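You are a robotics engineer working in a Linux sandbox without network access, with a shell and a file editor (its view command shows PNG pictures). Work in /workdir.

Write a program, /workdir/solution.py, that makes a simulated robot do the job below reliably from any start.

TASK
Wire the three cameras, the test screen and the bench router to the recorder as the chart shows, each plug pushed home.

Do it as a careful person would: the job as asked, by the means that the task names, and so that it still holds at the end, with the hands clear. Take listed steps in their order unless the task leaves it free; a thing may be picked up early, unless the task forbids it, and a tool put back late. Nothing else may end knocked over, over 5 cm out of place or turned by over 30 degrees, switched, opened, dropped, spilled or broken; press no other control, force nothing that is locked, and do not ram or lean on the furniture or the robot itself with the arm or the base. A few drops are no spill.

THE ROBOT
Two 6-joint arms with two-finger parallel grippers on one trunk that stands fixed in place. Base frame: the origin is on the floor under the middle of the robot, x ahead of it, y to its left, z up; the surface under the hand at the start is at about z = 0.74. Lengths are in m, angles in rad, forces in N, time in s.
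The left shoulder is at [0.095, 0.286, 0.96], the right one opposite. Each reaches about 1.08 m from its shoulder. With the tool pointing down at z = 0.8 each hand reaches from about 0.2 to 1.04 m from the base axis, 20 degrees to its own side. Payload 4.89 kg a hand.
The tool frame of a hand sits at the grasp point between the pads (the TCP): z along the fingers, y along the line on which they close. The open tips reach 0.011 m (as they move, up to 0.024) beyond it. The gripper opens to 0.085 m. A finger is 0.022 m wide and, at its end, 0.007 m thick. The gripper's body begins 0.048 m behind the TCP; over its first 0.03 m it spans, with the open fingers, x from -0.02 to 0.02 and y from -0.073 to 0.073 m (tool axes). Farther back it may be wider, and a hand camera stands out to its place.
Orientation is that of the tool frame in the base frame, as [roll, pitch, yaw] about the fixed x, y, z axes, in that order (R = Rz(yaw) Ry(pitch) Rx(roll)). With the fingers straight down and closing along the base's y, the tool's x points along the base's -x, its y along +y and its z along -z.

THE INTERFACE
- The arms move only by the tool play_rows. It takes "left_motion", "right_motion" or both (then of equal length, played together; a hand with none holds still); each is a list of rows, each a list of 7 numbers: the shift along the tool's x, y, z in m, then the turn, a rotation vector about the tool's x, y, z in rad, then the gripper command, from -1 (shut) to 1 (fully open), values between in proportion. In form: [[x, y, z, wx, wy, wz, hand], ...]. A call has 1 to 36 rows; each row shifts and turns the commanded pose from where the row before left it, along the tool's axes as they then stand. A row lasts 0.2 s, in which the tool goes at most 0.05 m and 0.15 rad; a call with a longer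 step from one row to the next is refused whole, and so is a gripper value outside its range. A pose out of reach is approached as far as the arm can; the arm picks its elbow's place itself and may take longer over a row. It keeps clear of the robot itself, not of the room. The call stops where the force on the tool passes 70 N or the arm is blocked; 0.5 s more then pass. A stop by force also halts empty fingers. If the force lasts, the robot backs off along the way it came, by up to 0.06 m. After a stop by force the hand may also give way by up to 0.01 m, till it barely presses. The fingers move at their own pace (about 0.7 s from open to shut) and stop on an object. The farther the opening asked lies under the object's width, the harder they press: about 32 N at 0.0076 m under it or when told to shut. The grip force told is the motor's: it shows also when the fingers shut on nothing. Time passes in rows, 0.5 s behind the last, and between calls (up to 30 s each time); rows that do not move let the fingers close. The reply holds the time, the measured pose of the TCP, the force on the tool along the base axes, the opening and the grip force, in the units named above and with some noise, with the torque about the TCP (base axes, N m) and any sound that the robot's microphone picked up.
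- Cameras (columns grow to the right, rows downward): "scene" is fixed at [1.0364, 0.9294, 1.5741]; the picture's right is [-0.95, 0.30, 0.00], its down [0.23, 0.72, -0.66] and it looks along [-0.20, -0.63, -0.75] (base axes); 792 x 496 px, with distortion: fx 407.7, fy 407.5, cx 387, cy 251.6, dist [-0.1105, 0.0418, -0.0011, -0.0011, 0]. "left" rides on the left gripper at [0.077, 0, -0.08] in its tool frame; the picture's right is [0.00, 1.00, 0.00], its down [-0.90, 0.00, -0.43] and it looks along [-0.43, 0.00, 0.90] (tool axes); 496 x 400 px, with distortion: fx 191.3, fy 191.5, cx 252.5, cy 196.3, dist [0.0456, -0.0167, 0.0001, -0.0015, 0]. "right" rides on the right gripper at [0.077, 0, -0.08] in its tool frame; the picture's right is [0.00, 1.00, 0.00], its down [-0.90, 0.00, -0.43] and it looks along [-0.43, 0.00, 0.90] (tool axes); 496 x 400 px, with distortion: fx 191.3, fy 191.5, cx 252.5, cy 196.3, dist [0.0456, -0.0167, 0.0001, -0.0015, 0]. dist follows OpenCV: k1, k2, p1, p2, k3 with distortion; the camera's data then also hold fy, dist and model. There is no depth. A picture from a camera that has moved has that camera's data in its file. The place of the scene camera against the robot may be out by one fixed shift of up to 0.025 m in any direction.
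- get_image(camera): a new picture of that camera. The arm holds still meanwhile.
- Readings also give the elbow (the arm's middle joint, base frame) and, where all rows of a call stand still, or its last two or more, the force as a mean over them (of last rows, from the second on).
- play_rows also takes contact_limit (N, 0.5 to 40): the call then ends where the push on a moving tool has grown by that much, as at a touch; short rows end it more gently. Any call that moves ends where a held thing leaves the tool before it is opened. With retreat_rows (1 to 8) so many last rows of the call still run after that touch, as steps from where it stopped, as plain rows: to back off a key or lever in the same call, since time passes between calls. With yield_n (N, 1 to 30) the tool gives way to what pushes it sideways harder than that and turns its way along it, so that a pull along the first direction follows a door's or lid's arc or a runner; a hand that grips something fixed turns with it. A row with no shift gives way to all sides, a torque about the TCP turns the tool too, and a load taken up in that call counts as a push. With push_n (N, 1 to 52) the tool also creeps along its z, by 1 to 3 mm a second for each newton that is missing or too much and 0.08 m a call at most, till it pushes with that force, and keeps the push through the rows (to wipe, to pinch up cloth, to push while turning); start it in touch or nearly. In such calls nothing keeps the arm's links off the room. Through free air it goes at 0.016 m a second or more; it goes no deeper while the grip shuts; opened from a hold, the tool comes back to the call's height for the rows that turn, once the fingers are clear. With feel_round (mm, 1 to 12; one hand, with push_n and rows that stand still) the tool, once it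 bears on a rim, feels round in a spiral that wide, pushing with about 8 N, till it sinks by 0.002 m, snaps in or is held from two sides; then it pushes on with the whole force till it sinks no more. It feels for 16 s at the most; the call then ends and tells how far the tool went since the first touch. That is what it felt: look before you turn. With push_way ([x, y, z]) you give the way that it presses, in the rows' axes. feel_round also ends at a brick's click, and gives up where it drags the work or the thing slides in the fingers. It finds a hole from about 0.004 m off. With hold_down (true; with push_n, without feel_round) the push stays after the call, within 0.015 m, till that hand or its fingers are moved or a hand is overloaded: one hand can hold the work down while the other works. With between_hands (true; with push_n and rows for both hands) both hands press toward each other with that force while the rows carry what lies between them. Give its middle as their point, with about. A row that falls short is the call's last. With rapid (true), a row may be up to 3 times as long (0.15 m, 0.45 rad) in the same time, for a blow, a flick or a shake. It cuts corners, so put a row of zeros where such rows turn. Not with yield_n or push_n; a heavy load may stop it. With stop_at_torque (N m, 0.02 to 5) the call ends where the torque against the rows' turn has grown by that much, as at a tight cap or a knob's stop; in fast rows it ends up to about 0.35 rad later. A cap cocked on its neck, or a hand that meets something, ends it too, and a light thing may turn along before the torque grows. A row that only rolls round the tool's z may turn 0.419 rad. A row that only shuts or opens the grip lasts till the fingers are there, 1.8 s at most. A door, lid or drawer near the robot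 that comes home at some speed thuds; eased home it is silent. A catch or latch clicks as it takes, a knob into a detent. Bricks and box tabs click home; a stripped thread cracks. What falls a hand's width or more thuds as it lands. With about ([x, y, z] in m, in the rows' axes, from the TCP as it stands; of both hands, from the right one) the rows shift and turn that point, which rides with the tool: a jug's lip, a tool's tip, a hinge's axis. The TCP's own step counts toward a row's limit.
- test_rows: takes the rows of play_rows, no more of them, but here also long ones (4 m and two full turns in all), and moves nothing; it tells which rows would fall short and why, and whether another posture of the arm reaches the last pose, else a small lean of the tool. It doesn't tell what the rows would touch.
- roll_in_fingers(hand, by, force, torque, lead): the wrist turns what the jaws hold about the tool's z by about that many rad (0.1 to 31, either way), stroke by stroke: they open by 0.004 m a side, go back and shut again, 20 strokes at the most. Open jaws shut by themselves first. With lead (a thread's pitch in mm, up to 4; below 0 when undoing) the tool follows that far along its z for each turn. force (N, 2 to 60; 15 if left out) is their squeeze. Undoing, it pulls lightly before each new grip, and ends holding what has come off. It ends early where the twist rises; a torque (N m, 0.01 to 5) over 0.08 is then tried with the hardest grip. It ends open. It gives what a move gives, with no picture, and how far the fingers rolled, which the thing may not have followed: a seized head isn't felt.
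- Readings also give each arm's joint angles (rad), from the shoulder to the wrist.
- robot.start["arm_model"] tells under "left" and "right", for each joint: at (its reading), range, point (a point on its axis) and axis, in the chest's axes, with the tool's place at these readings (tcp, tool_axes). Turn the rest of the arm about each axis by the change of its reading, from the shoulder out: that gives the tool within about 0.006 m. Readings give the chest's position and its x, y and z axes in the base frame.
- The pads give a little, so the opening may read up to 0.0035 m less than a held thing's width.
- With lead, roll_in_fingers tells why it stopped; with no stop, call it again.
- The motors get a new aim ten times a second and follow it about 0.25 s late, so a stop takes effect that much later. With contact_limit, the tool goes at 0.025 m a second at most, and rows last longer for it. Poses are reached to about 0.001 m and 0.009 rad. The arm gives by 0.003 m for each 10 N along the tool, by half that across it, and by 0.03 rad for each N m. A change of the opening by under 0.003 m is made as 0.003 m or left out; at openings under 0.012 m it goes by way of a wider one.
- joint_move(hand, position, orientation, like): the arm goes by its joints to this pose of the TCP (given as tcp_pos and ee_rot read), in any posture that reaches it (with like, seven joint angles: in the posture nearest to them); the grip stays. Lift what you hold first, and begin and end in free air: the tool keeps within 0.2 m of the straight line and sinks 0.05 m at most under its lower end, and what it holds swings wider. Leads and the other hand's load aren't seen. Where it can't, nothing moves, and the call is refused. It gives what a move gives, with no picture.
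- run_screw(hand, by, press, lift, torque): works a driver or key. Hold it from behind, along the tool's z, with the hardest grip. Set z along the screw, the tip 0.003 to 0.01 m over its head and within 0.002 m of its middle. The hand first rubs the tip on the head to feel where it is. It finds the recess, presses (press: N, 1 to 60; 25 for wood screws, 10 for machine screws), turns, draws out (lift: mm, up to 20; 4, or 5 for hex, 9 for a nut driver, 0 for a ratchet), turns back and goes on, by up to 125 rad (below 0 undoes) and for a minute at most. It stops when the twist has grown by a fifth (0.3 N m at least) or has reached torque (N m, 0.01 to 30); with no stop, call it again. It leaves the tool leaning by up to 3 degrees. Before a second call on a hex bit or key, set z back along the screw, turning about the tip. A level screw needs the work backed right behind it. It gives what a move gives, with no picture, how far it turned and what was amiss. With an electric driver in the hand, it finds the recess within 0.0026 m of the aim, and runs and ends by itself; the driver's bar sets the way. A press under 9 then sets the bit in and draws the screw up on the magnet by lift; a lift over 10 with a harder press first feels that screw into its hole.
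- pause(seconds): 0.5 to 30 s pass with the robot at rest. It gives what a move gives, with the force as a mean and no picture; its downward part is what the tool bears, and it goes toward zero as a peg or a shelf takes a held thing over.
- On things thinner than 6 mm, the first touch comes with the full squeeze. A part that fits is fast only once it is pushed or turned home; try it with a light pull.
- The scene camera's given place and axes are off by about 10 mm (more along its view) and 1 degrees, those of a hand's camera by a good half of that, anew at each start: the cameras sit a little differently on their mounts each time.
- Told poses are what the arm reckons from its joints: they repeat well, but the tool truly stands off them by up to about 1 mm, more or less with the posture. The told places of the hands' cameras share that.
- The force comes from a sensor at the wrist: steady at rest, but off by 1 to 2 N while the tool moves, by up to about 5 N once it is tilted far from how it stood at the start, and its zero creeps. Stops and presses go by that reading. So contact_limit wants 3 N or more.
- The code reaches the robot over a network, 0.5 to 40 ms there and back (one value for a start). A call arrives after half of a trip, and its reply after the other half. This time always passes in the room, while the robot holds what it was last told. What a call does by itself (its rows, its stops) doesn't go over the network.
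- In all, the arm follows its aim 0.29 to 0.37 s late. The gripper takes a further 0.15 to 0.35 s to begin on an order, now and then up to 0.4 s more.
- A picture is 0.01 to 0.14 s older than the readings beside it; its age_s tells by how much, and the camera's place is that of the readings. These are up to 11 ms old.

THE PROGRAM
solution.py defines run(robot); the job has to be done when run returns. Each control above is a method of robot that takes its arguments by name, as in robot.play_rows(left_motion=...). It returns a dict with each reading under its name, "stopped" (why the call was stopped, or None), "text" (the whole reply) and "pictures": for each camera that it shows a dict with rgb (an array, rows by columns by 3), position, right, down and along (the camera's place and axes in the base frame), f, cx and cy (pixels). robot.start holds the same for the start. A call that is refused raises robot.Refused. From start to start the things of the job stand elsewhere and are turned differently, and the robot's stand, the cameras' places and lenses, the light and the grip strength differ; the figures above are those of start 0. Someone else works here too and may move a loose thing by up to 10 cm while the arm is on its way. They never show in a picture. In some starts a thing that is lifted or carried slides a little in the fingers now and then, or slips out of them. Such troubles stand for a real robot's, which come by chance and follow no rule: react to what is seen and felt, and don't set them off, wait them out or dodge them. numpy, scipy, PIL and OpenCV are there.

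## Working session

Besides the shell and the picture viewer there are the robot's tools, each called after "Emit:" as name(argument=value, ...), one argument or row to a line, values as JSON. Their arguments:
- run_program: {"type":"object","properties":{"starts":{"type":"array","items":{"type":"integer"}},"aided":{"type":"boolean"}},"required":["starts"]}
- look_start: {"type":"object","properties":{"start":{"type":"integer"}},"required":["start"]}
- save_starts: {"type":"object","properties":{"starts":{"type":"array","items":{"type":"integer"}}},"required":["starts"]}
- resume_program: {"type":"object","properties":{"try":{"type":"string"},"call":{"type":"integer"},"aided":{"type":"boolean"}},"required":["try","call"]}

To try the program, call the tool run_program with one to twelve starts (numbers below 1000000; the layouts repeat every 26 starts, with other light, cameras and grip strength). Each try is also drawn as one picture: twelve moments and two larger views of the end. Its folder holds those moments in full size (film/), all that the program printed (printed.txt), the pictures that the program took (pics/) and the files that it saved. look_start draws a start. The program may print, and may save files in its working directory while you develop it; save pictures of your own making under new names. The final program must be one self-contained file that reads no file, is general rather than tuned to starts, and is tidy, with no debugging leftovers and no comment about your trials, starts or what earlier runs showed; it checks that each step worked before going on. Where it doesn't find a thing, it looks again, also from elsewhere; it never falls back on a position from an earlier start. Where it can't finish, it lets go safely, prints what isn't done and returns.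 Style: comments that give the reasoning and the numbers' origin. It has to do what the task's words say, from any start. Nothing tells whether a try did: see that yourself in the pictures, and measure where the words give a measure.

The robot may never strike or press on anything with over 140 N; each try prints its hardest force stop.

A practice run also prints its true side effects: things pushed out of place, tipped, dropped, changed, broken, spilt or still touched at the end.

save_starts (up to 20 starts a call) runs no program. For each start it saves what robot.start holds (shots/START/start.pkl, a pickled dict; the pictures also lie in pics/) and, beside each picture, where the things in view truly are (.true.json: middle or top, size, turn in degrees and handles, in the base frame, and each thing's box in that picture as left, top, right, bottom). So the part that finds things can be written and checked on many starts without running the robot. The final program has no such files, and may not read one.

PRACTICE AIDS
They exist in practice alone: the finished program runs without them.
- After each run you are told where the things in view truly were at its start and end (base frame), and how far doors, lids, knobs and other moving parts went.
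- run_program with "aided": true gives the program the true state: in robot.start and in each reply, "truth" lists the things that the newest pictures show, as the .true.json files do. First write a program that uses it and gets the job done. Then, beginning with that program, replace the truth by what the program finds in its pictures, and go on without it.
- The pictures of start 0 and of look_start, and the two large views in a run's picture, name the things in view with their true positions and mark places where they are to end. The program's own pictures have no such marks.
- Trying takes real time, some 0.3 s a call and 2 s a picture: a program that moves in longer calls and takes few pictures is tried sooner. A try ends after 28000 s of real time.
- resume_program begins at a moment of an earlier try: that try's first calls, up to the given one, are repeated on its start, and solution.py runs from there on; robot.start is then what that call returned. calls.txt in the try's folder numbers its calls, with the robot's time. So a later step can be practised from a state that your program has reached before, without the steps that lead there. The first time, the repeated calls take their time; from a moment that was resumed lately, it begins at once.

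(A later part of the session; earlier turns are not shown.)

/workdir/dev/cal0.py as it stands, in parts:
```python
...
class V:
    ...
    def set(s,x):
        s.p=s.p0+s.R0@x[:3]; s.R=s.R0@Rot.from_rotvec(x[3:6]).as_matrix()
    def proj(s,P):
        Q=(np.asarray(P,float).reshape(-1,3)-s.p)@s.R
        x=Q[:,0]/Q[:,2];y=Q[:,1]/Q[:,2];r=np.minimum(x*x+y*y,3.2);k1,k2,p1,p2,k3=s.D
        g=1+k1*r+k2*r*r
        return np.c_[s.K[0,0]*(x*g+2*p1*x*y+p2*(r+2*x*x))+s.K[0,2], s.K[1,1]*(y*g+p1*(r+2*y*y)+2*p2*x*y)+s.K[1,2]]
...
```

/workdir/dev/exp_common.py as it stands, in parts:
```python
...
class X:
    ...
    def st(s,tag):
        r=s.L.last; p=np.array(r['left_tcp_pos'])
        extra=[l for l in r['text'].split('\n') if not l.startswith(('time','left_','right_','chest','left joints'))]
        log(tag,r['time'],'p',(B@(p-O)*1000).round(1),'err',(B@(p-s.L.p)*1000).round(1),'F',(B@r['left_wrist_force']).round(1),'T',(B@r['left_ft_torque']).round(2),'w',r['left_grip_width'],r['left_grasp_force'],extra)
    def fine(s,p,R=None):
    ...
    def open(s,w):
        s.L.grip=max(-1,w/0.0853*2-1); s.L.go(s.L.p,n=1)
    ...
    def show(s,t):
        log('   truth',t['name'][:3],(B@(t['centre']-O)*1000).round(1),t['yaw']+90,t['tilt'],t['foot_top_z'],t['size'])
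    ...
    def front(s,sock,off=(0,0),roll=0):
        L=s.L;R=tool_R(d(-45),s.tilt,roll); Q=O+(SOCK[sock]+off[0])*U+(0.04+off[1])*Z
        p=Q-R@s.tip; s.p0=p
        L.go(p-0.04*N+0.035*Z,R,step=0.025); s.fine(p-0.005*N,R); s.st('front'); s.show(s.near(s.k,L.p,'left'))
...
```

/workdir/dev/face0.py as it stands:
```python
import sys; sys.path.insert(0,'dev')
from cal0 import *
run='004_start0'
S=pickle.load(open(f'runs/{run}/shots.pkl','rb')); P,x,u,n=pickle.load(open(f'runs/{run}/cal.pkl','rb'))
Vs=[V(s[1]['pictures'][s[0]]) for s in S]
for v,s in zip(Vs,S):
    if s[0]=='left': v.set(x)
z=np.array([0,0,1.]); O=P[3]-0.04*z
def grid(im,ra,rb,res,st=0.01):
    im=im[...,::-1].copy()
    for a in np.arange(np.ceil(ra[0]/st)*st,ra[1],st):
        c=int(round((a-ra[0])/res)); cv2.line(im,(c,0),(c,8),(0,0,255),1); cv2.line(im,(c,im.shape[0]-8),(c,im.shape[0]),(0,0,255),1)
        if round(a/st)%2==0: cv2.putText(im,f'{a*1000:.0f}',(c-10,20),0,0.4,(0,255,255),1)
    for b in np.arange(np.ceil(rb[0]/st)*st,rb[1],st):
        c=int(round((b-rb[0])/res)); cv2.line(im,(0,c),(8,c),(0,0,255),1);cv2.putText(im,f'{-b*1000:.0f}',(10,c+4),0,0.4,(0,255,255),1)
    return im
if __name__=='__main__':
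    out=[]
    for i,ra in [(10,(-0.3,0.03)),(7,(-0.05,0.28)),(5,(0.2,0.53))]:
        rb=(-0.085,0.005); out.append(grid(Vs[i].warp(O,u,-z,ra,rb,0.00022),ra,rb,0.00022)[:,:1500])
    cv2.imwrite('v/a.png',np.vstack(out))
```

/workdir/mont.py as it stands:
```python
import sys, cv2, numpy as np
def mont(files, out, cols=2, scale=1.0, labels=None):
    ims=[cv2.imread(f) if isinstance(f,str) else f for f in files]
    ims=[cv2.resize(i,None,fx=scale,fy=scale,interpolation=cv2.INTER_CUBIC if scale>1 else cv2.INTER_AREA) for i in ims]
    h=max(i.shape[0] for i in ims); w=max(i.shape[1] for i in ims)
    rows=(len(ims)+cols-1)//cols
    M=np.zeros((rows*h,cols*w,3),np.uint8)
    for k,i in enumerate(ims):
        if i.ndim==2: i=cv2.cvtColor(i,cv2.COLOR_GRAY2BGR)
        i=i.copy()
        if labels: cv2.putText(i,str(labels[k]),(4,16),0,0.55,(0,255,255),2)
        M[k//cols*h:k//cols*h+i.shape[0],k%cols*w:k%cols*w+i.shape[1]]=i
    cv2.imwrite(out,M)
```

View /workdir/v/a.png

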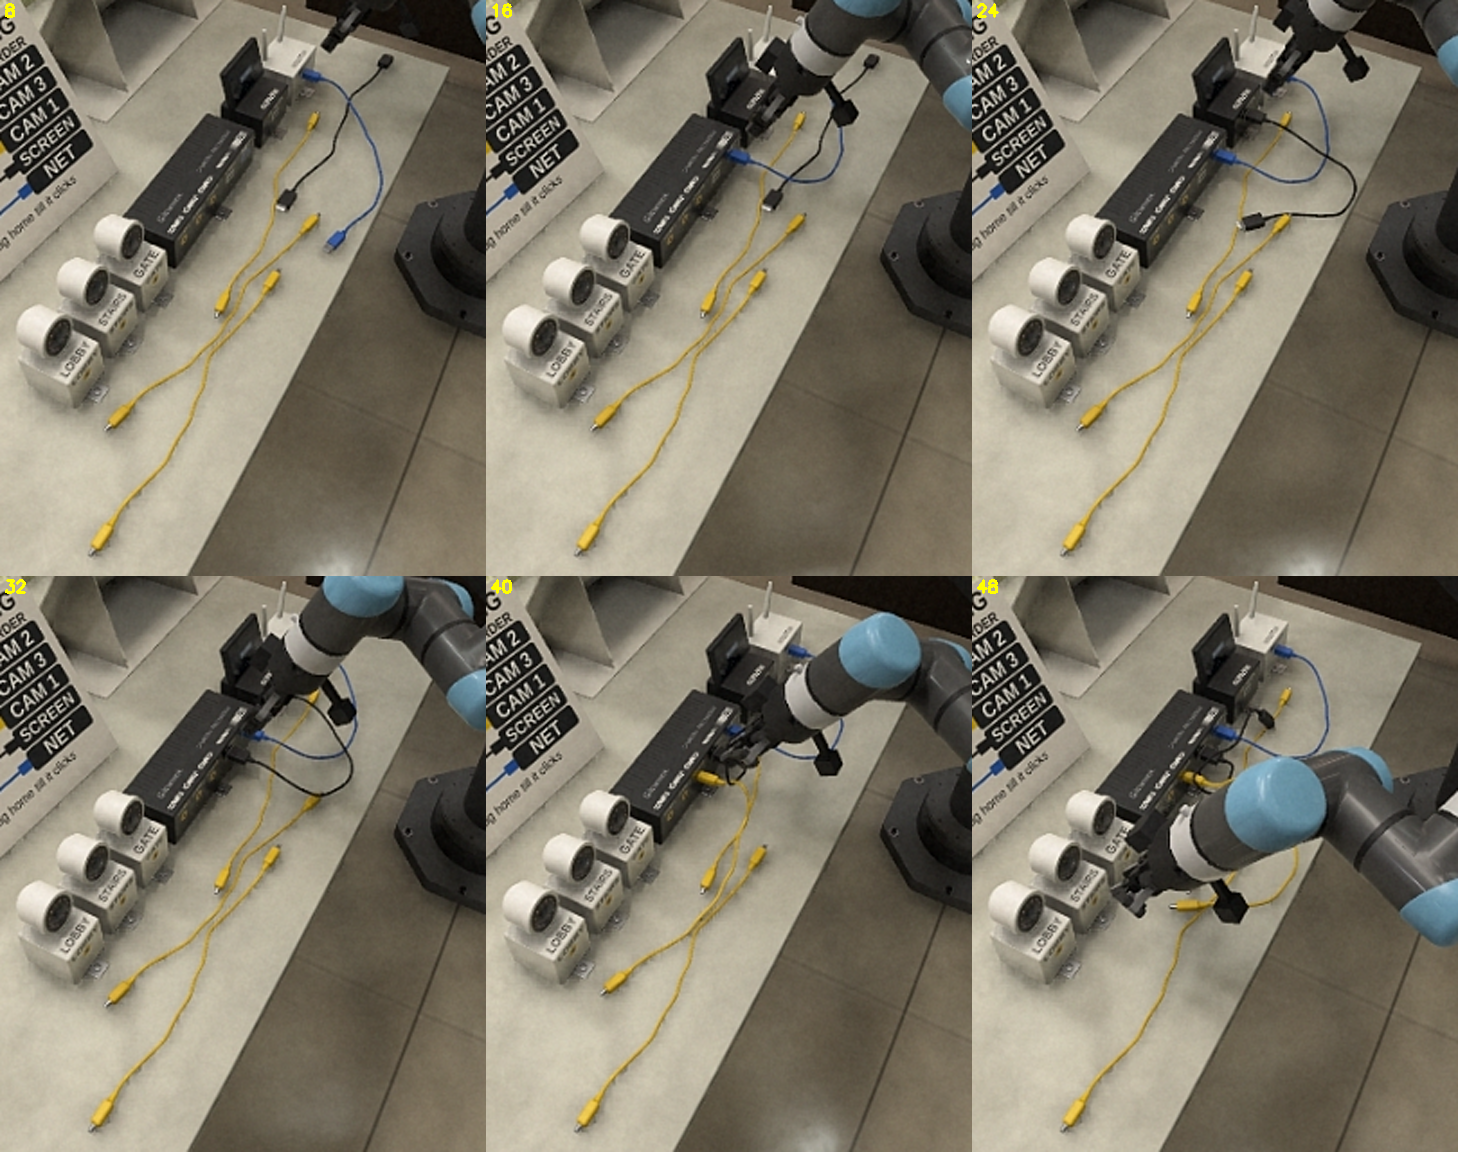

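View /workdir/v/b.png

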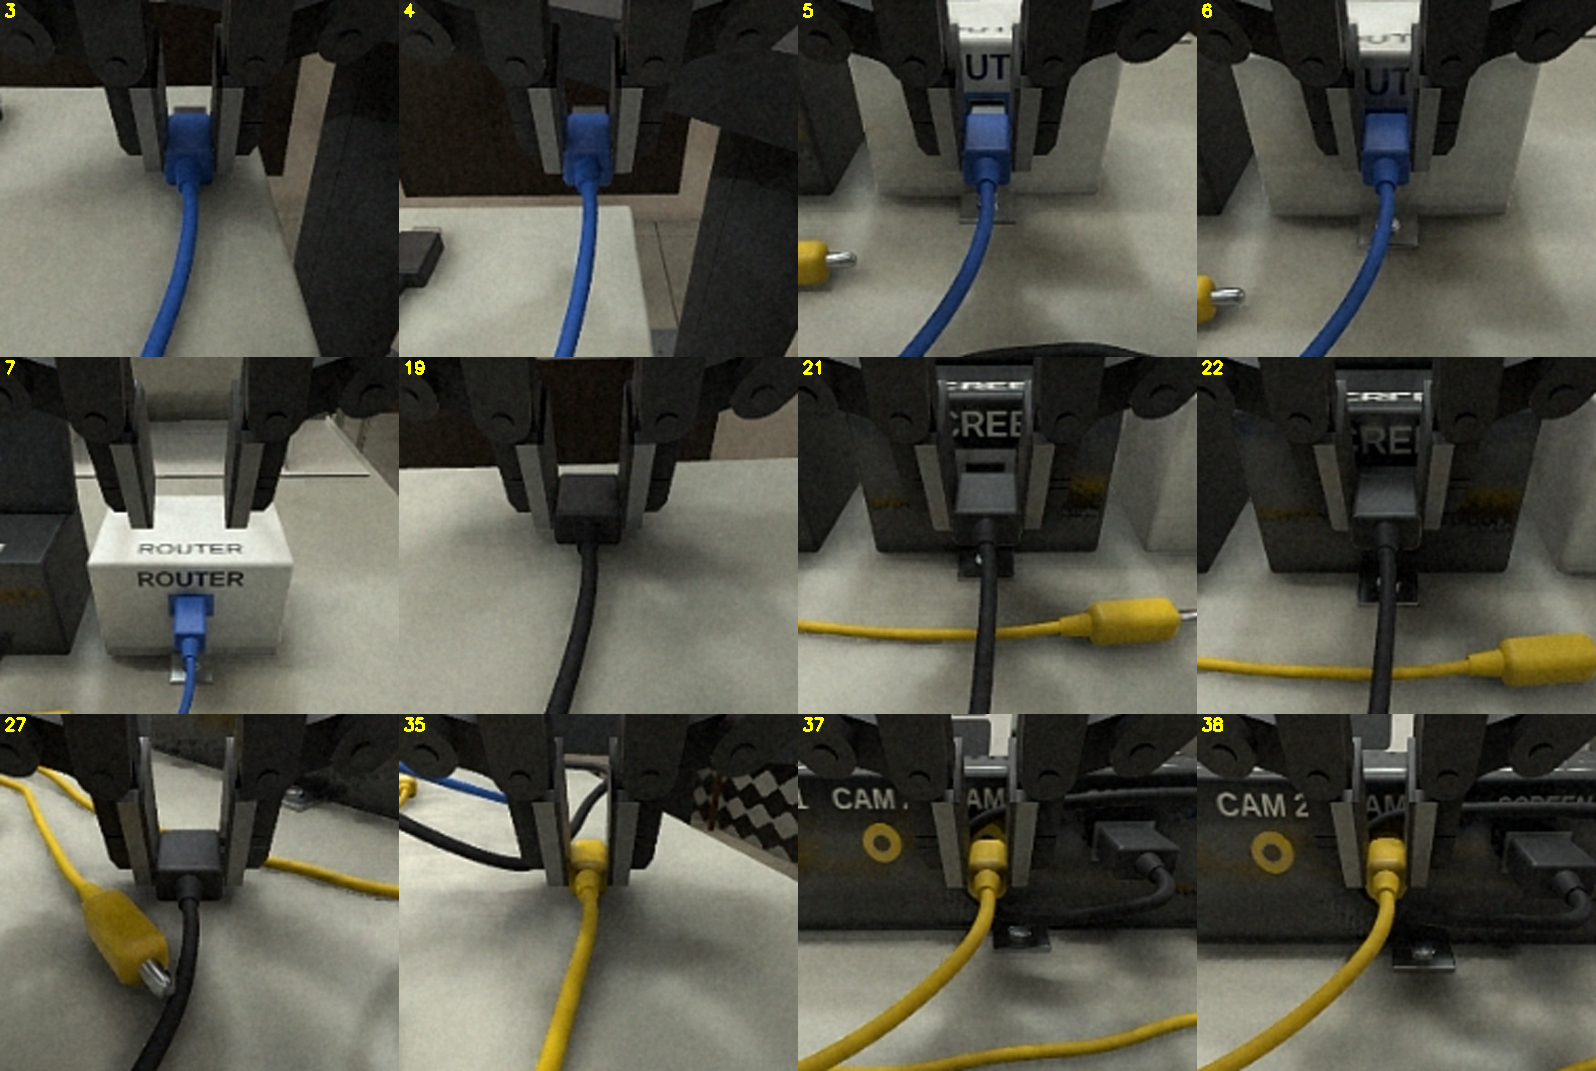

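```bash
cd /workdir
cat > dev/geo2.py <<'E'
import sys,json; sys.path.insert(0,'dev')
from face0 import *
sys.path.insert(0,'.')
from mont import mont
Bm=np.array([u,n,z])
boxes=[]
for a in (-237,-157,-77):
    boxes+=[(a-32,a+32,0,64,0,66),(a-27,a+27,18,68,72,126),(a-10,a+10,-20,0,0,3)]
boxes+=[(-25,222,0,90,0,66),(249,348,0,64,0,66),(246,350,38,62,66,140),(368,467,0,70,0,66),(380,388,50,58,66,136),(448,456,50,58,66,136),(-600,590,-220,-220,0,0),(590,590,-220,300,0,0)]
def draw(v,sc=2.2):
    im=cv2.resize(v.rgb[...,::-1],None,fx=sc,fy=sc,interpolation=cv2.INTER_CUBIC); im=(255*(im/255)**0.7).astype(np.uint8)
    for bx in boxes:
        C=np.array([[bx[i],bx[2+j],bx[4+k]] for i in (0,1) for j in (0,1) for k in (0,1)])/1000
        for i in range(8):
            for m in (1,2,4):
                if not i&m:
                    Pp=O+np.linspace(C[i],C[i|m],30)@Bm; Q=(Pp-v.p)@v.R; ok=Q[:,2]>0.55*np.linalg.norm(Q,axis=1)
                    if ok.sum()>1: cv2.polylines(im,[np.round(((v.proj(Pp[ok])+.5)*sc-.5)*16).astype(np.int32)],False,(0,0,255),1,cv2.LINE_AA,4)
    return im[::-1,::-1]
def ld(i):
    p=json.load(open(f'runs/003_start0/pics/{i:03d}_left.json')); p['rgb']=cv2.imread(f'runs/003_start0/pics/{i:03d}_left.png')[...,::-1].copy(); v=V(p); v.set(x); return v
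mont([draw(Vs[17])[250:800,500:],draw(Vs[19])[250:800,:590],draw(ld(8))[120:670,330:920],draw(ld(4))[120:670,250:840],draw(Vs[25])[100:650,:590],draw(Vs[9])[100:650,50:640]],'v/a.png',3,0.9)
E
python3 dev/geo2.py
```

```text
(no output)
```

View /workdir/v/a.png

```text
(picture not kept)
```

```bash
cd /workdir
mkdir -p src; cat > src/p0_head.py <<'E'
"""Wire three cameras, a test screen and a router to a recorder, as the chart shows."""
import itertools
from collections import namedtuple

import cv2
import numpy as np
from scipy import ndimage
from scipy.optimize import least_squares
from scipy.spatial import cKDTree
from scipy.spatial.transform import Rotation

# All geometry is in the bench frame, in metres: the origin is on the table under the
# recorder's CAM 1 socket, x runs to the right along the row of devices, y into their
# fronts, z up. Where that frame lies is found anew from the pictures. The sizes below
# are those of the equipment, measured in calibrated hand-camera pictures.

TABLE_HEIGHT = 0.74            # in the base frame, from the robot's description
TABLE_FRONT, TABLE_RIGHT = -0.218, 0.615
UP = np.array([0.0, 0.0, 1.0])
INWARD = np.array([0.0, 1.0, 0.0])
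FACING = np.pi / 2             # heading of a plug that points into its socket

# A plug is a rounded box 30 mm long, with a metal nose before it and a 10 mm sleeve
# behind it. Its own axes: x toward the nose, y across, z up.
Kind = namedtuple("Kind", "width height rounding nose cord_radius")
KINDS = {
    "yellow": Kind(0.013, 0.013, 0.0035, 0.010, 0.0020),
    "black": Kind(0.021, 0.012, 0.0020, 0.009, 0.0023),
    "blue": Kind(0.015, 0.013, 0.0020, 0.011, 0.0023),
}
HALF_BODY, SLEEVE = 0.015, 0.010

SOCKET_HEIGHT = 0.040
SOCKETS = {                    # name: (kind, place along the row)
    "LOBBY": ("yellow", -0.237), "STAIRS": ("yellow", -0.157), "GATE": ("yellow", -0.077),
    "CAM 1": ("yellow", 0.0), "CAM 2": ("yellow", 0.042), "CAM 3": ("yellow", 0.084),
    "SCREEN": ("black", 0.138), "NET": ("blue", 0.190),
    "TEST SCREEN": ("black", 0.298), "ROUTER": ("blue", 0.418),
}

# What the hand has to keep clear of, as boxes (x0, x1, y0, y1, z0, z1).
DEVICES = np.array(
    [(x - 0.032, x + 0.032, 0.0, 0.07, 0.0, 0.066) for x in (-0.237, -0.157, -0.077)]
    + [(x - 0.027, x + 0.027, 0.017, 0.07, 0.066, 0.129) for x in (-0.237, -0.157, -0.077)]
    + [(-0.025, 0.223, 0.0, 0.11, 0.0, 0.066),       # recorder
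       (0.249, 0.348, 0.0, 0.07, 0.0, 0.066),        # screen's foot
       (0.245, 0.351, 0.037, 0.07, 0.066, 0.142),    # screen
       (0.368, 0.468, 0.0, 0.07, 0.0, 0.066),        # router
       (0.378, 0.458, 0.048, 0.06, 0.066, 0.138),    # its aerials
       (-0.6, 0.7, 0.13, 0.5, 0.0, 0.28)])           # the chart and leaflet behind the row


class GiveUp(Exception):
    """The job cannot go on."""


def unit(v):
    return v / np.maximum(np.linalg.norm(v, axis=-1, keepdims=True), 1e-12)


def wrap(angle):
    return (angle + np.pi) % (2 * np.pi) - np.pi


def level(heading):
    return np.array([np.cos(heading), np.sin(heading), 0.0])


def turned(axes, *angles):
    """Rotation matrix of successive turns about the moving axes named."""
    return Rotation.from_euler(axes, angles if len(angles) > 1 else angles[0]).as_matrix()


def device_gap(points):
    """Distance from each point to the nearest device, negative inside one."""
    p = np.asarray(points)[..., None, :]
    out = np.maximum(DEVICES[:, 0::2] - p, p - DEVICES[:, 1::2])
    return (np.linalg.norm(np.maximum(out, 0), axis=-1) + np.minimum(out.max(-1), 0)).min(-1)


E
cat > src/p1_arm.py <<'E'
# ------------------------------------------------------------------------------ the arm

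FULL_OPENING = 0.0853
FINGER_END, FINGER_HALF = 0.024, 0.011   # tips beyond the TCP when nearly shut; half width
GIVE = 0.0003                            # m that the arm yields for each newton


class Pose(namedtuple("Pose", "p heading tilt lean", defaults=(0.0, 0.0))):
    """A pose of the TCP. The hand's camera looks along the heading; tilt swings the
    fingers from straight down toward it, and lean rolls the hand about it."""

    @property
    def R(self):
        return turned("ZXY", self.heading, self.lean, -self.tilt) * [-1.0, 1.0, -1.0]

    def moved(self, shift):
        return self._replace(p=self.p + shift)

    def at_height(self, z):
        return self._replace(p=np.array([self.p[0], self.p[1], z]))

    def toward(self, other, share):
        return Pose(*(a + (b - a) * share for a, b in zip(self, other)))


def finger_outline(z, opening):
    """Half depth, and inner and outer half width, of the gripper at tool height z."""
    zs = [-0.17, -0.095, -0.080, -0.065, -0.050, -0.022, -0.015, FINGER_END]
    half = opening / 2
    depth = np.interp(z, zs, [0.038, 0.038, 0.02, 0.02, 0.02, 0.015, 0.014, FINGER_HALF])
    outer = np.interp(z, zs, [0.038, 0.045, 0.070, 0.070, 0.052 + half / 2,
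                              0.030 + half, 0.014 + half, 0.013 + half])
    return depth, np.where(z > -0.048, half, 0.0), outer


class Arm:
    """One arm, moved by poses in the bench frame."""

    def __init__(self, robot, side):
        self.robot, self.side, self.reply = robot, side, robot.start
        self.axes, self.origin = np.eye(3), TABLE_HEIGHT * UP
        self.opening = FULL_OPENING
        self.pose = self.measured(0.0)
        model = robot.start["arm_model"][side]
        point, axis = np.array(model["point"]), np.array(model["axis"])
        across = lambda v, a: np.linalg.norm(np.cross(v, a))
        self.shoulder = point[0] + robot.start["chest position"]
        self.span = across(point[3] - point[1], axis[1]) + across(point[4] - point[3], axis[1])
        self.side_step = (point[6] - point[0]) @ axis[1]
        self.wrist_link = (point[6] - point[4]) @ axis[5]
        self.hand_length = abs((model["tcp"] - point[5]) @ axis[6])
        self.roll_range = model["range"][6]

    def set_frame(self, axes, origin):
        turn = Rotation.from_matrix(axes.T @ self.axes).as_rotvec()[2]
        self.axes, self.origin = axes, origin
        self.pose = self.measured(self.pose.heading + turn)

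    def read(self, name):
        return np.array(self.reply[f"{self.side}_{name}"])

    def measured(self, near=None):
        near = self.pose.heading if near is None else near
        R = self.axes.T @ Rotation.from_euler("xyz", self.read("ee_rot")).as_matrix()
        heading, lean, tilt = Rotation.from_matrix(R * [-1.0, 1.0, -1.0]).as_euler("ZXY")
        return Pose((self.read("tcp_pos") - self.origin) @ self.axes,
                    near + wrap(heading - near), -tilt, lean)

    @property
    def force(self):
        return self.read("wrist_force") @ self.axes

    @property
    def width(self):
        return float(self.read("grip_width"))

    def spare_reach(self, pose):
        """How far the elbow is from stretched at this pose (m); -1 if the last joint
        would pass its stop. The wrist's three axes give this in closed form."""
        R = pose.R
        wrist = pose.p - self.hand_length * R[:, 2] - (self.shoulder - self.origin) @ self.axes
        out = max(np.hypot(wrist[0], wrist[1]), 0.2)
        swing = np.arctan2(wrist[1], wrist[0]) - np.arcsin(self.side_step / out)
        hinge = level(swing + np.pi / 2)
        roll = np.arctan2(-np.cross(hinge, R[:, 1]) @ R[:, 2], hinge @ R[:, 1])
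        ahead = np.arctan2(self.axes[0, 1], self.axes[0, 0])
        rough = pose.heading - ahead - wrap(swing - ahead)
        roll = rough + wrap(roll - rough)
        if not self.roll_range[0] + 0.1 < roll < self.roll_range[1] - 0.1:
            return -1.0
        return self.span - np.linalg.norm(wrist - self.wrist_link * unit(np.cross(R[:, 2], hinge)))

    def play(self, rows, **options):
        grip = 2 * self.opening / FULL_OPENING - 1
        rows = [[*map(float, row), float(grip)] for row in rows]
        self.reply = self.robot.play_rows(**{f"{self.side}_motion": rows}, **options)

    def move(self, *goals, step=0.04, turn=0.14, guard=None, settle=0, pressing=False):
        """Go through the poses in straight lines; False if a touch or a stop ended it.
        Rows add to the commanded pose, which under load leads the measured one: so a
        pressing move starts from the last command, a free one from the reading."""
        path = [self.pose if pressing else self.measured()]
        for goal in goals:
            last = path[-1]
            angle = np.linalg.norm(np.subtract(goal[1:], last[1:])) * (1 + abs(np.sin(goal.lean)))
            count = int(max(np.linalg.norm(goal.p - last.p) / step, angle / turn)) + 1
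            path += [last.toward(goal, (k + 1) / count) for k in range(count)]
        path += [path[-1]] * settle
        frames = [pose.R for pose in path]
        rows = [np.r_[(b.p - a.p) @ Ra, Rotation.from_matrix(Ra.T @ Rb).as_rotvec()]
                for a, b, Ra, Rb in zip(path, path[1:], frames, frames[1:])]
        for first in range(0, len(rows), 36):
            self.play(rows[first:first + 36], **({"contact_limit": guard} if guard else {}))
            if self.reply["stopped"]:
                self.pose = self.measured(path[min(first + 18, len(rows))].heading)
                return False
        self.pose = path[-1]
        return True

    def grip(self, opening):
        self.opening = opening
        self.play([np.zeros(6)])


E
cat > src/p2_view.py <<'E'
# ----------------------------------------------------------------------------- pictures

class View:
    """A picture with its camera, placed in the bench frame."""

    def __init__(self, picture, arm, mount=np.zeros(6), on_hand=True):
        self.rgb = picture["rgb"].astype(np.float32)
        self.K = np.array([[picture["f"], 0, picture["cx"]],
                           [0, picture.get("fy", picture["f"]), picture["cy"]], [0, 0, 1.0]])
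        self.lens = np.array(picture.get("dist", np.zeros(5)), float)
        axes = np.array([picture["right"], picture["down"], picture["along"]]).T
        self.told = Rotation.from_matrix(axes).as_matrix(), np.array(picture["position"])
        self.place(arm.axes, arm.origin, mount)
        self.clear = np.ones(self.rgb.shape[:2], np.float32)
        if on_hand:
            self.mask_fingers(arm.measured(), arm.width)
        self.balance(np.median(self.rgb[self.rgb.sum(2) > np.percentile(self.rgb.sum(2), 70)], 0))

    def place(self, axes, origin, mount):
        """mount: the camera's true shift and turn from its told pose, in its own axes."""
        R, p = self.told
        self.p = (p + R @ mount[:3] - origin) @ axes
        self.R = axes.T @ R @ Rotation.from_rotvec(mount[3:]).as_matrix()

    def balance(self, white):
        """Colours relative to the table's, which takes out the light and the colour cast.
        Each tint is linear in the colour, so an edge lies at half its step."""
        r, g, b = np.moveaxis(self.rgb / np.maximum(white, 1).astype(np.float32), 2, 0)
        self.grey = (r + g + b) / 3
        self.tint = {"yellow": (r + g) / 2 - b, "blue": b - r, "black": 1 - np.maximum(g, (r + b) / 2)}

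    def mask_fingers(self, pose, opening):
        rows, cols = self.clear.shape
        u, v = np.meshgrid(np.arange(0, cols, 2) + 0.5, np.arange(0, rows, 2) + 0.5)
        eye = (self.p - pose.p) @ pose.R
        rays = self.rays(np.stack([u, v], -1)) @ pose.R
        hidden = np.zeros(u.shape, bool)
        for x in (-FINGER_HALF, 0.0, FINGER_HALF, 0.02):
            _, y, z = np.moveaxis(eye + rays * ((x - eye[0]) / np.minimum(rays[..., :1], -1e-3)), -1, 0)
            depth, inner, outer = finger_outline(z, opening)
            hidden |= ((z < FINGER_END + 0.002) & (abs(x) <= depth)
                       & (abs(y) > inner - 0.001) & (abs(y) < outer + 0.004))
        self.clear = cv2.resize(1 - hidden.astype(np.float32), (cols, rows), interpolation=cv2.INTER_NEAREST)

    def pixels(self, points):
        q = (np.asarray(points) - self.p) @ self.R
        depth = np.maximum(q[..., 2], 1e-3)
        x, y = q[..., 0] / depth, q[..., 1] / depth
        rr = np.minimum(x * x + y * y, 3.2)    # the lens model holds to the corners only
        k1, k2, p1, p2, k3 = self.lens
        gain = 1 + rr * (k1 + rr * (k2 + rr * k3)) + 2 * np.clip(p1 * y + p2 * x, -0.1, 0.1)
        return np.stack([self.K[0, 0] * (x * gain + p2 * rr) + self.K[0, 2],
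                         self.K[1, 1] * (y * gain + p1 * rr) + self.K[1, 2]], -1)

    def rays(self, pixels):
        pixels = np.asarray(pixels, float)
        q = cv2.undistortPoints(pixels.reshape(-1, 1, 2), self.K, self.lens).reshape(pixels.shape)
        return unit(np.concatenate([q, np.ones_like(q[..., :1])], -1) @ self.R.T)

    def on_plane(self, pixels, height):
        rays = self.rays(pixels)
        return self.p + rays * (height - self.p[2]) / np.minimum(rays[..., 2:], -1e-3)


def sample(image, pixels):
    """Values of a one-channel image between its pixels; 0 outside it."""
    return ndimage.map_coordinates(image, [pixels[..., 1], pixels[..., 0]], order=1)


def blur(image, sigma):
    return cv2.GaussianBlur(image, (0, 0), sigma)


def disc(size):
    return cv2.getStructuringElement(cv2.MORPH_ELLIPSE, (size, size))


def plane_grid(origin, across, down, us, vs):
    return origin + us[None, :, None] * across + vs[:, None, None] * down


def peaks(image, size, floor):
    """Local maxima as (column, row), the highest first."""
    rows, cols = np.nonzero((image == ndimage.maximum_filter(image, size)) & (image > floor))
    return np.c_[cols, rows][np.argsort(-image[rows, cols])]


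E
cat > src/p3_bench.py <<'E'
# ------------------------------------------------------------------ finding the sockets

def find_strip(views):
    """Middle and heading of the strip of table where the leads lie, or None. The leads
    are the only thin yellow or blue lines that are a hand's span long on the table."""
    cell = 0.003
    grid = plane_grid(0.003 * UP, level(0), level(FACING), np.arange(0.15, 1.3, cell), np.arange(-1, 1, cell))
    pieces = []
    for view, kind in itertools.product(views, ("yellow", "blue")):
        tint = blur(view.tint[kind], 0.7)
        thin = cv2.morphologyEx(tint, cv2.MORPH_TOPHAT, disc(7))
        thin *= (cv2.medianBlur(view.grey, 5) > 0.55) & (abs(blur(tint, 6)) < 0.2)
        found = sample(thin, view.pixels(grid)) > 0.12
        labels, _ = ndimage.label(found, np.ones((3, 3)))
        for k, box in enumerate(ndimage.find_objects(labels)):
            points = grid[box][labels[box] == k + 1]
            length = np.linalg.norm(np.ptp(points, axis=0))
            if length > 0.15 and len(points) * cell ** 2 < 0.03 * length:
                pieces.append((points.mean(0), np.linalg.eigh(np.cov(points.T))[1][:, 2], length))
    if not pieces:
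        return None
    middles, ways, lengths = map(np.array, zip(*pieces))
    # The leads lie side by side: keep the largest group of pieces along one line.
    along = np.array([(abs(ways @ way) > 0.9) & (abs(np.cross(middles - middle, way)[:, 2]) < 0.17)
                      for middle, way, _ in pieces])
    best = np.argmax(along @ lengths ** 2)
    weights = along[best] * lengths ** 2
    middle = weights @ middles / weights.sum() * [1, 1, 0]
    way = (weights * np.sign(ways @ ways[best])) @ ways
    return middle, np.arctan2(way[1], way[0])


def find_row(view):
    """Origin and heading of the row of sockets in a picture, or None: the line of yellow
    spots at socket height whose spacing is that of the six video sockets."""
    tint = view.tint["yellow"] / (blur(view.grey, 4) + 0.4)
    smooth = blur(tint, 3.0)
    xx, yy, xy = (cv2.Sobel(smooth, -1, *order) for order in ((2, 0), (0, 2), (1, 1)))
    roundness = -(xx + yy) / 2 - np.hypot((xx - yy) / 2, xy)     # zero along a cord
    spots = view.on_plane(peaks(roundness, 7, 0.012)[:60].reshape(-1, 2), SOCKET_HEIGHT)
    spots = spots[:, 0] + 1j * spots[:, 1]
    places = np.array([x for kind, x in SOCKETS.values() if kind == "yellow"])
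    best, found = 3.9, None                                      # five good spots or more
    for a, b in itertools.permutations(spots, 2):
        for i, j in ((0, 4), (1, 5), (0, 3), (2, 5)):
            way = (b - a) / (places[j] - places[i])
            origin = a - way * places[i]
            # The camera's own error changes the scale by a few percent.
            if abs(abs(way) - 1) < 0.08 and ((complex(*view.p[:2]) - origin) / way).imag < 0:
                miss = abs(origin + way * places[:, None] - spots).min(1)
                score = np.maximum(1 - (miss / 0.007) ** 2, 0).sum()
                if score > best:
                    best, found = score, (np.array([origin.real, origin.imag, 0.0]), np.angle(way))
    return found


def see_socket(view, kind, centre, search):
    """The pixel of a socket's middle, or None. Its rim is a yellow ring 15.5 mm across or
    a grey or blue frame of 23.5 x 15 mm, matched in a square-on image of the front."""
    cell = 0.0005
    sight = view.p - centre
    if -sight[1] < 0.35 * np.linalg.norm(sight) or np.linalg.norm(sight) > 0.42:
        return None
    x, z = np.meshgrid(np.arange(-30, 31) * cell, np.arange(-20, 21) * cell)
    if kind == "yellow":
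        rim = (np.hypot(x, z) < 0.00775) & (np.hypot(x, z) > 0.00325)
    else:
        hole = (0.0075, 0.003) if kind == "black" else (0.0065, 0.0045)
        rim = (abs(x) < 0.01175) & (abs(z) < 0.0076) & ((abs(x) > hole[0]) | (abs(z) > hole[1]))
    more = int(search / cell)
    grid = plane_grid(centre, level(0), UP, np.arange(-30 - more, 31 + more) * cell,
                      np.arange(-20 - more, 21 + more) * cell)
    pixels = view.pixels(grid)
    if sample(view.clear, pixels[more:-more, more:-more]).min() < 0.5:
        return None
    patch = sample(view.grey if kind == "black" else view.tint[kind], pixels)
    softness = 0.8 * np.linalg.norm(sight) / view.K[0, 0] / cell
    match = cv2.matchTemplate(patch, blur(rim.astype(np.float32), softness), cv2.TM_CCOEFF_NORMED)
    row, col = np.unravel_index(match.argmax(), match.shape)
    if match[row, col] < 0.75 or not (0 < row < 2 * more and 0 < col < 2 * more):
        return None
    summit = lambda a, b, c: (a - c) / (2 * (a - 2 * b + c) - 1e-9)
    shift = [col - more + summit(*match[row, col - 1:col + 2]), 0,
             row - more + summit(*match[row - 1:row + 2, col])]
    return view.pixels(centre + np.array(shift) * cell)


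def adjust(views, arm, mount, sockets, search):
    """Bundle adjustment: the sockets' places and the camera's seat on its mount that best
    explain where the sockets show. Returns both, and how often each socket was seen."""
    kinds = [kind for kind, _ in SOCKETS.values()]
    nominal = np.array([(x, 0.0, SOCKET_HEIGHT) for _, x in SOCKETS.values()])
    sightings = []
    for view in views:
        view.place(arm.axes, arm.origin, mount)
        seen = {k: see_socket(view, kinds[k], centre, search) for k, centre in enumerate(sockets)}
        seen = {k: pixel for k, pixel in seen.items() if pixel is not None}
        if seen:
            sightings.append((view, list(seen), np.array(list(seen.values()))))

    def misfit(q):
        places = q[9:].reshape(-1, 3)
        row = nominal @ turned("Z", q[8]).T + [q[6], q[7], 0]
        # In standard deviations: the mount's stated error, 2 mm for a socket against the
        # row's drawing, 0.3 pixels for a sighting.
        parts = [q[:3] / 0.006, q[3:6] / 0.01, (places - row).ravel() / 0.002]
        for view, which, pixels in sightings:
            view.place(arm.axes, arm.origin, q[:6])
            parts.append((view.pixels(places[which]) - pixels).ravel() / 0.3)
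        return np.concatenate(parts)

    q = least_squares(misfit, np.r_[mount, 0, 0, 0, sockets.ravel()], loss="soft_l1", x_scale=0.001).x
    counts = np.bincount([k for _, which, _ in sightings for k in which], minlength=len(kinds))
    return q[:6], q[9:].reshape(-1, 3), counts


E
cat > dev/load.py <<'E'
import glob, pickle, json, sys, time
sys.path.insert(0,'/workdir')
from mont import mont
for f in sorted(glob.glob('/workdir/src/p*.py')): exec(compile(open(f).read(),f,'exec'))
np.set_printoptions(precision=4,suppress=True,linewidth=200)
class FakeRobot:
    def __init__(s,start): s.start=start
E
cat > dev/t_strip.py <<'E'
exec(open('dev/load.py').read())
for s in range(26):
    st=pickle.load(open(f'shots/{s}/start.pkl','rb')); arm=Arm(FakeRobot(st),'left')
    T=np.mean([t['centre'] for t in json.load(open(f'shots/{s}/pics/000_scene.true.json'))['things'] if 'plug' in t['name']],0)
    out=[]
    for cams in (['scene'],['scene','left','right']):
        r=find_strip([View(st['pictures'][c],arm,on_hand=False) for c in cams])
        out.append(None if r is None else (((r[0]-T)@turned('Z',np.radians(-135)))[:2].round(2),np.degrees(r[1]).round()%180))
    print(s,*out)
print(vars(arm).keys(),arm.span,arm.side_step,arm.wrist_link,arm.hand_length,arm.spare_reach(arm.pose),arm.pose)
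E
python3 dev/t_strip.py
```

```text
0 (array([-0.02,  0.01]), np.float64(45.0)) (array([-0.03, -0.01]), np.float64(44.0))
1 (array([-0.11, -0.03]), np.float64(47.0)) (array([-0.09, -0.04]), np.float64(47.0))
2 (array([-0.07, -0.01]), np.float64(46.0)) (array([-0.06, -0.02]), np.float64(45.0))
3 (array([-0.  ,  0.03]), np.float64(44.0)) (array([-0.01,  0.01]), np.float64(41.0))
4 (array([-0.04, -0.  ]), np.float64(40.0)) (array([-0.03, -0.01]), np.float64(42.0))
5 (array([-0.06, -0.  ]), np.float64(52.0)) (array([-0.08, -0.  ]), np.float64(52.0))
6 (array([-0.03,  0.01]), np.float64(54.0)) (array([-0.03, -0.02]), np.float64(51.0))
7 (array([-0.11,  0.01]), np.float64(50.0)) (array([-0.11, -0.01]), np.float64(49.0))
8 (array([-0.18, -0.05]), np.float64(45.0)) (array([-0.15, -0.02]), np.float64(44.0))
9 (array([-0.1 ,  0.02]), np.float64(48.0)) (array([-0.11,  0.  ]), np.float64(47.0))
10 (array([-0.14, -0.05]), np.float64(45.0)) (array([-0.12, -0.02]), np.float64(45.0))
11 (array([-0.03, -0.  ]), np.float64(42.0)) (array([-0.05, -0.02]), np.float64(41.0))
12 (array([-0.13,  0.01]), np.float64(47.0)) (array([-0.17,  0.  ]), np.float64(44.0))
13 (array([-0.11,  0.01]), np.float64(38.0)) (array([-0.14, -0.01]), np.float64(39.0))
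14 (array([-0.09,  0.02]), np.float64(43.0)) (array([-0.1 ,  0.01]), np.float64(44.0))
15 (array([-0.1 ,  0.01]), np.float64(44.0)) (array([-0.11, -0.01]), np.float64(44.0))
16 (array([-0.08, -0.01]), np.float64(47.0)) (array([-0.08, -0.03]), np.float64(45.0))
17 (array([-0.05,  0.04]), np.float64(47.0)) (array([-0.09,  0.01]), np.float64(46.0))
18 (array([-0.08,  0.  ]), np.float64(45.0)) (array([-0.11, -0.  ]), np.float64(45.0))
19 (array([-0.14,  0.01]), np.float64(44.0)) (array([-0.11, -0.01]), np.float64(42.0))
20 (array([-0.12, -0.  ]), np.float64(43.0)) (array([-0.04, -0.01]), np.float64(39.0))
21 (array([-0.08,  0.01]), np.float64(41.0)) (array([-0.09,  0.01]), np.float64(39.0))
22 (array([-0.1,  0. ]), np.float64(44.0)) (array([-0.08, -0.  ]), np.float64(43.0))
23 (array([-0.1 ,  0.01]), np.float64(48.0)) (array([-0.13, -0.  ]), np.float64(47.0))
24 (array([-0.08, -0.03]), np.float64(47.0)) (array([-0.09, -0.02]), np.float64(45.0))
25 (array([-0.03, -0.  ]), np.float64(51.0)) (array([-0.01, -0.02]), np.float64(47.0))
dict_keys(['robot', 'side', 'reply', 'axes', 'origin', 'opening', 'pose', 'shoulder', 'span', 'side_step', 'wrist_link', 'hand_length', 'roll_range']) 0.8170378102698705 -0.13408874999999998 0.09999725000000002 0.24205136 0.3711198974018313 Pose(p=array([0.4029, 0.5248, 0.3347]), heading=np.float64(0.0005934682821155945), tilt=np.float64(0.002000000165930667), lean=np.float64(0.0004073455955140304))
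```

```bash
cd /workdir; cat > src/p7_job.py <<'E'
# ------------------------------------------------------------------------------ the job

CAMERA_ON_HAND = np.array([0.077, 0.0, -0.08])
TRAVEL_HEIGHT = 0.18           # of the TCP: the fingertips then pass over the screen

# Places of the hand's camera: x, y, z, heading and tilt in degrees. The survey sees every
# part of the strip from above and from the front, which gives the cords' heights.
SURVEY = [(0.43, -0.10, 0.27, 90, -10), (0.13, -0.10, 0.27, 90, -10), (-0.10, -0.09, 0.26, 170, 10),
          (-0.17, -0.30, 0.20, 90, 22), (0.12, -0.30, 0.20, 90, 22), (0.41, -0.30, 0.20, 90, 22)]
# Close views with the hand turned many ways tell the camera's seat from the sockets' places.
CALIBRATION = [(0.35, -0.17, 0.11, 90, 40), (0.33, -0.12, 0.19, 165, 10), (0.10, -0.17, 0.12, 135, 35),
               (-0.12, -0.17, 0.11, 90, 42), (-0.05, -0.17, 0.12, 50, 35), (0.12, -0.15, 0.12, 90, 30),
               (0.10, -0.12, 0.19, 15, 10)]
CHART_VIEW = (-0.08, -0.09, 0.24, 90, 68)


class Job:
    def __init__(self, robot):
        self.robot = robot
        self.arm = Arm(robot, "left")
        self.mount = np.zeros(6)

    def snap(self):
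        return View(self.robot.get_image(camera="left")["pictures"]["left"], self.arm, self.mount)

    def look_from(self, x, y, z, heading, tilt):
        """A picture from this place of the camera, or from as near to it as the arm gets."""
        arm = self.arm
        pose = Pose(np.array([x, y, z]), np.radians(heading), np.radians(tilt))
        pose = pose.moved(-pose.R @ CAMERA_ON_HAND)
        home = unit(((arm.shoulder - arm.origin) @ arm.axes - pose.p) * [1, 1, 0])
        for _ in range(30):
            if arm.spare_reach(pose) > 0.015:
                break
            pose = pose.moved(0.01 * home)
        arm.move(pose, settle=2)
        return self.snap()

    def find_bench(self):
        arm = self.arm
        views = [View(picture, arm, on_hand=False) for picture in self.robot.start["pictures"].values()]
        middle, heading = find_strip(views)
        if np.cross(level(heading), arm.shoulder - middle)[2] > 0:
            heading += np.pi
        arm.set_frame(turned("Z", heading), arm.origin + middle)
        for x in (-0.08, 0.05, -0.2):
            view = self.look_from(x, -0.10, 0.26, 90, 25)
            row = find_row(view)
            if row:
                break
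        else:
            raise GiveUp("no row")
        arm.set_frame(arm.axes @ turned("Z", row[1]), arm.origin + arm.axes @ row[0])
        self.look_from(*CHART_VIEW)
        views = [view] + [self.look_from(*place) for place in SURVEY + CALIBRATION]
        sockets = np.array([(x, 0.0, SOCKET_HEIGHT) for _, x in SOCKETS.values()])
        for search in (0.016, 0.004):
            self.mount, sockets, counts = adjust(views, arm, self.mount, sockets, search)
        log(x, self.mount, sockets, counts)


E
cat > dev/hooks.py <<'E'

# ---- development hooks
import pickle, traceback
LOG=open('log.txt','w')
np.set_printoptions(precision=4,suppress=True,linewidth=200)
def log(*a):
    print(*a,file=LOG); LOG.flush()
class Rec:
    def __init__(s,robot):
        s.r=robot; s.start=robot.start; s.Refused=robot.Refused; s.last={k:v for k,v in robot.start.items() if k!='pictures'}; s.f=open('rec.pkl','wb'); s.n=0; s.calls=0
        pickle.dump(s.last,s.f); s.job=None
    def get_image(s,camera):
        r=s.r.get_image(camera=camera); s.calls+=1
        p=dict(r['pictures'][camera]); p['rgb']=cv2.imencode('.png',p['rgb'])[1]
        j=s.job
        pickle.dump(dict(cam=camera,pic=p,last=s.last,truth=r.get('truth'),call=s.calls,axes=j.arm.axes,origin=j.arm.origin,mount=j.mount),s.f); s.f.flush(); s.n+=1; s.truth=r.get('truth')
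        return r
    def play_rows(s,**k):
        r=s.r.play_rows(**k); s.last={k:v for k,v in r.items() if k!='pictures'}; s.calls+=1; return r
    def pause(s,**k):
        r=s.r.pause(**k); s.last={k:v for k,v in r.items() if k!='pictures'}; s.calls+=1; return r
E
cat > dev/main_collect.py <<'E'
def run(robot):
    robot=Rec(robot); job=Job(robot); robot.job=job
    right=Arm(robot,'right'); right.move(Pose(np.array([0.33,-0.50,0.38]),0.0))
    job.find_bench()
E
cat src/p*.py dev/hooks.py dev/main_collect.py > solution.py
cat >> dev/load.py <<'E'
def rec(run):
    f=open(f'/workdir/runs/{run}/rec.pkl','rb'); start=pickle.load(f); out=[]
    while True:
        try: out.append(pickle.load(f))
        except Exception: break
    return start,out
def getview(start,r,frame=None,mount=None):
    p=dict(r['pic']); p['rgb']=cv2.imdecode(p['rgb'],1)
    arm=Arm(FakeRobot(start),'left'); arm.reply=r['last']; arm.set_frame(*(frame or (r['axes'],r['origin'])))
    v=View(p,arm,r['mount'] if mount is None else mount,r['cam']=='left'); v.arm=arm
    return v
def bgr(v): return np.ascontiguousarray(v.rgb[...,::-1].astype(np.uint8))
E
```

```text
(no output)
```

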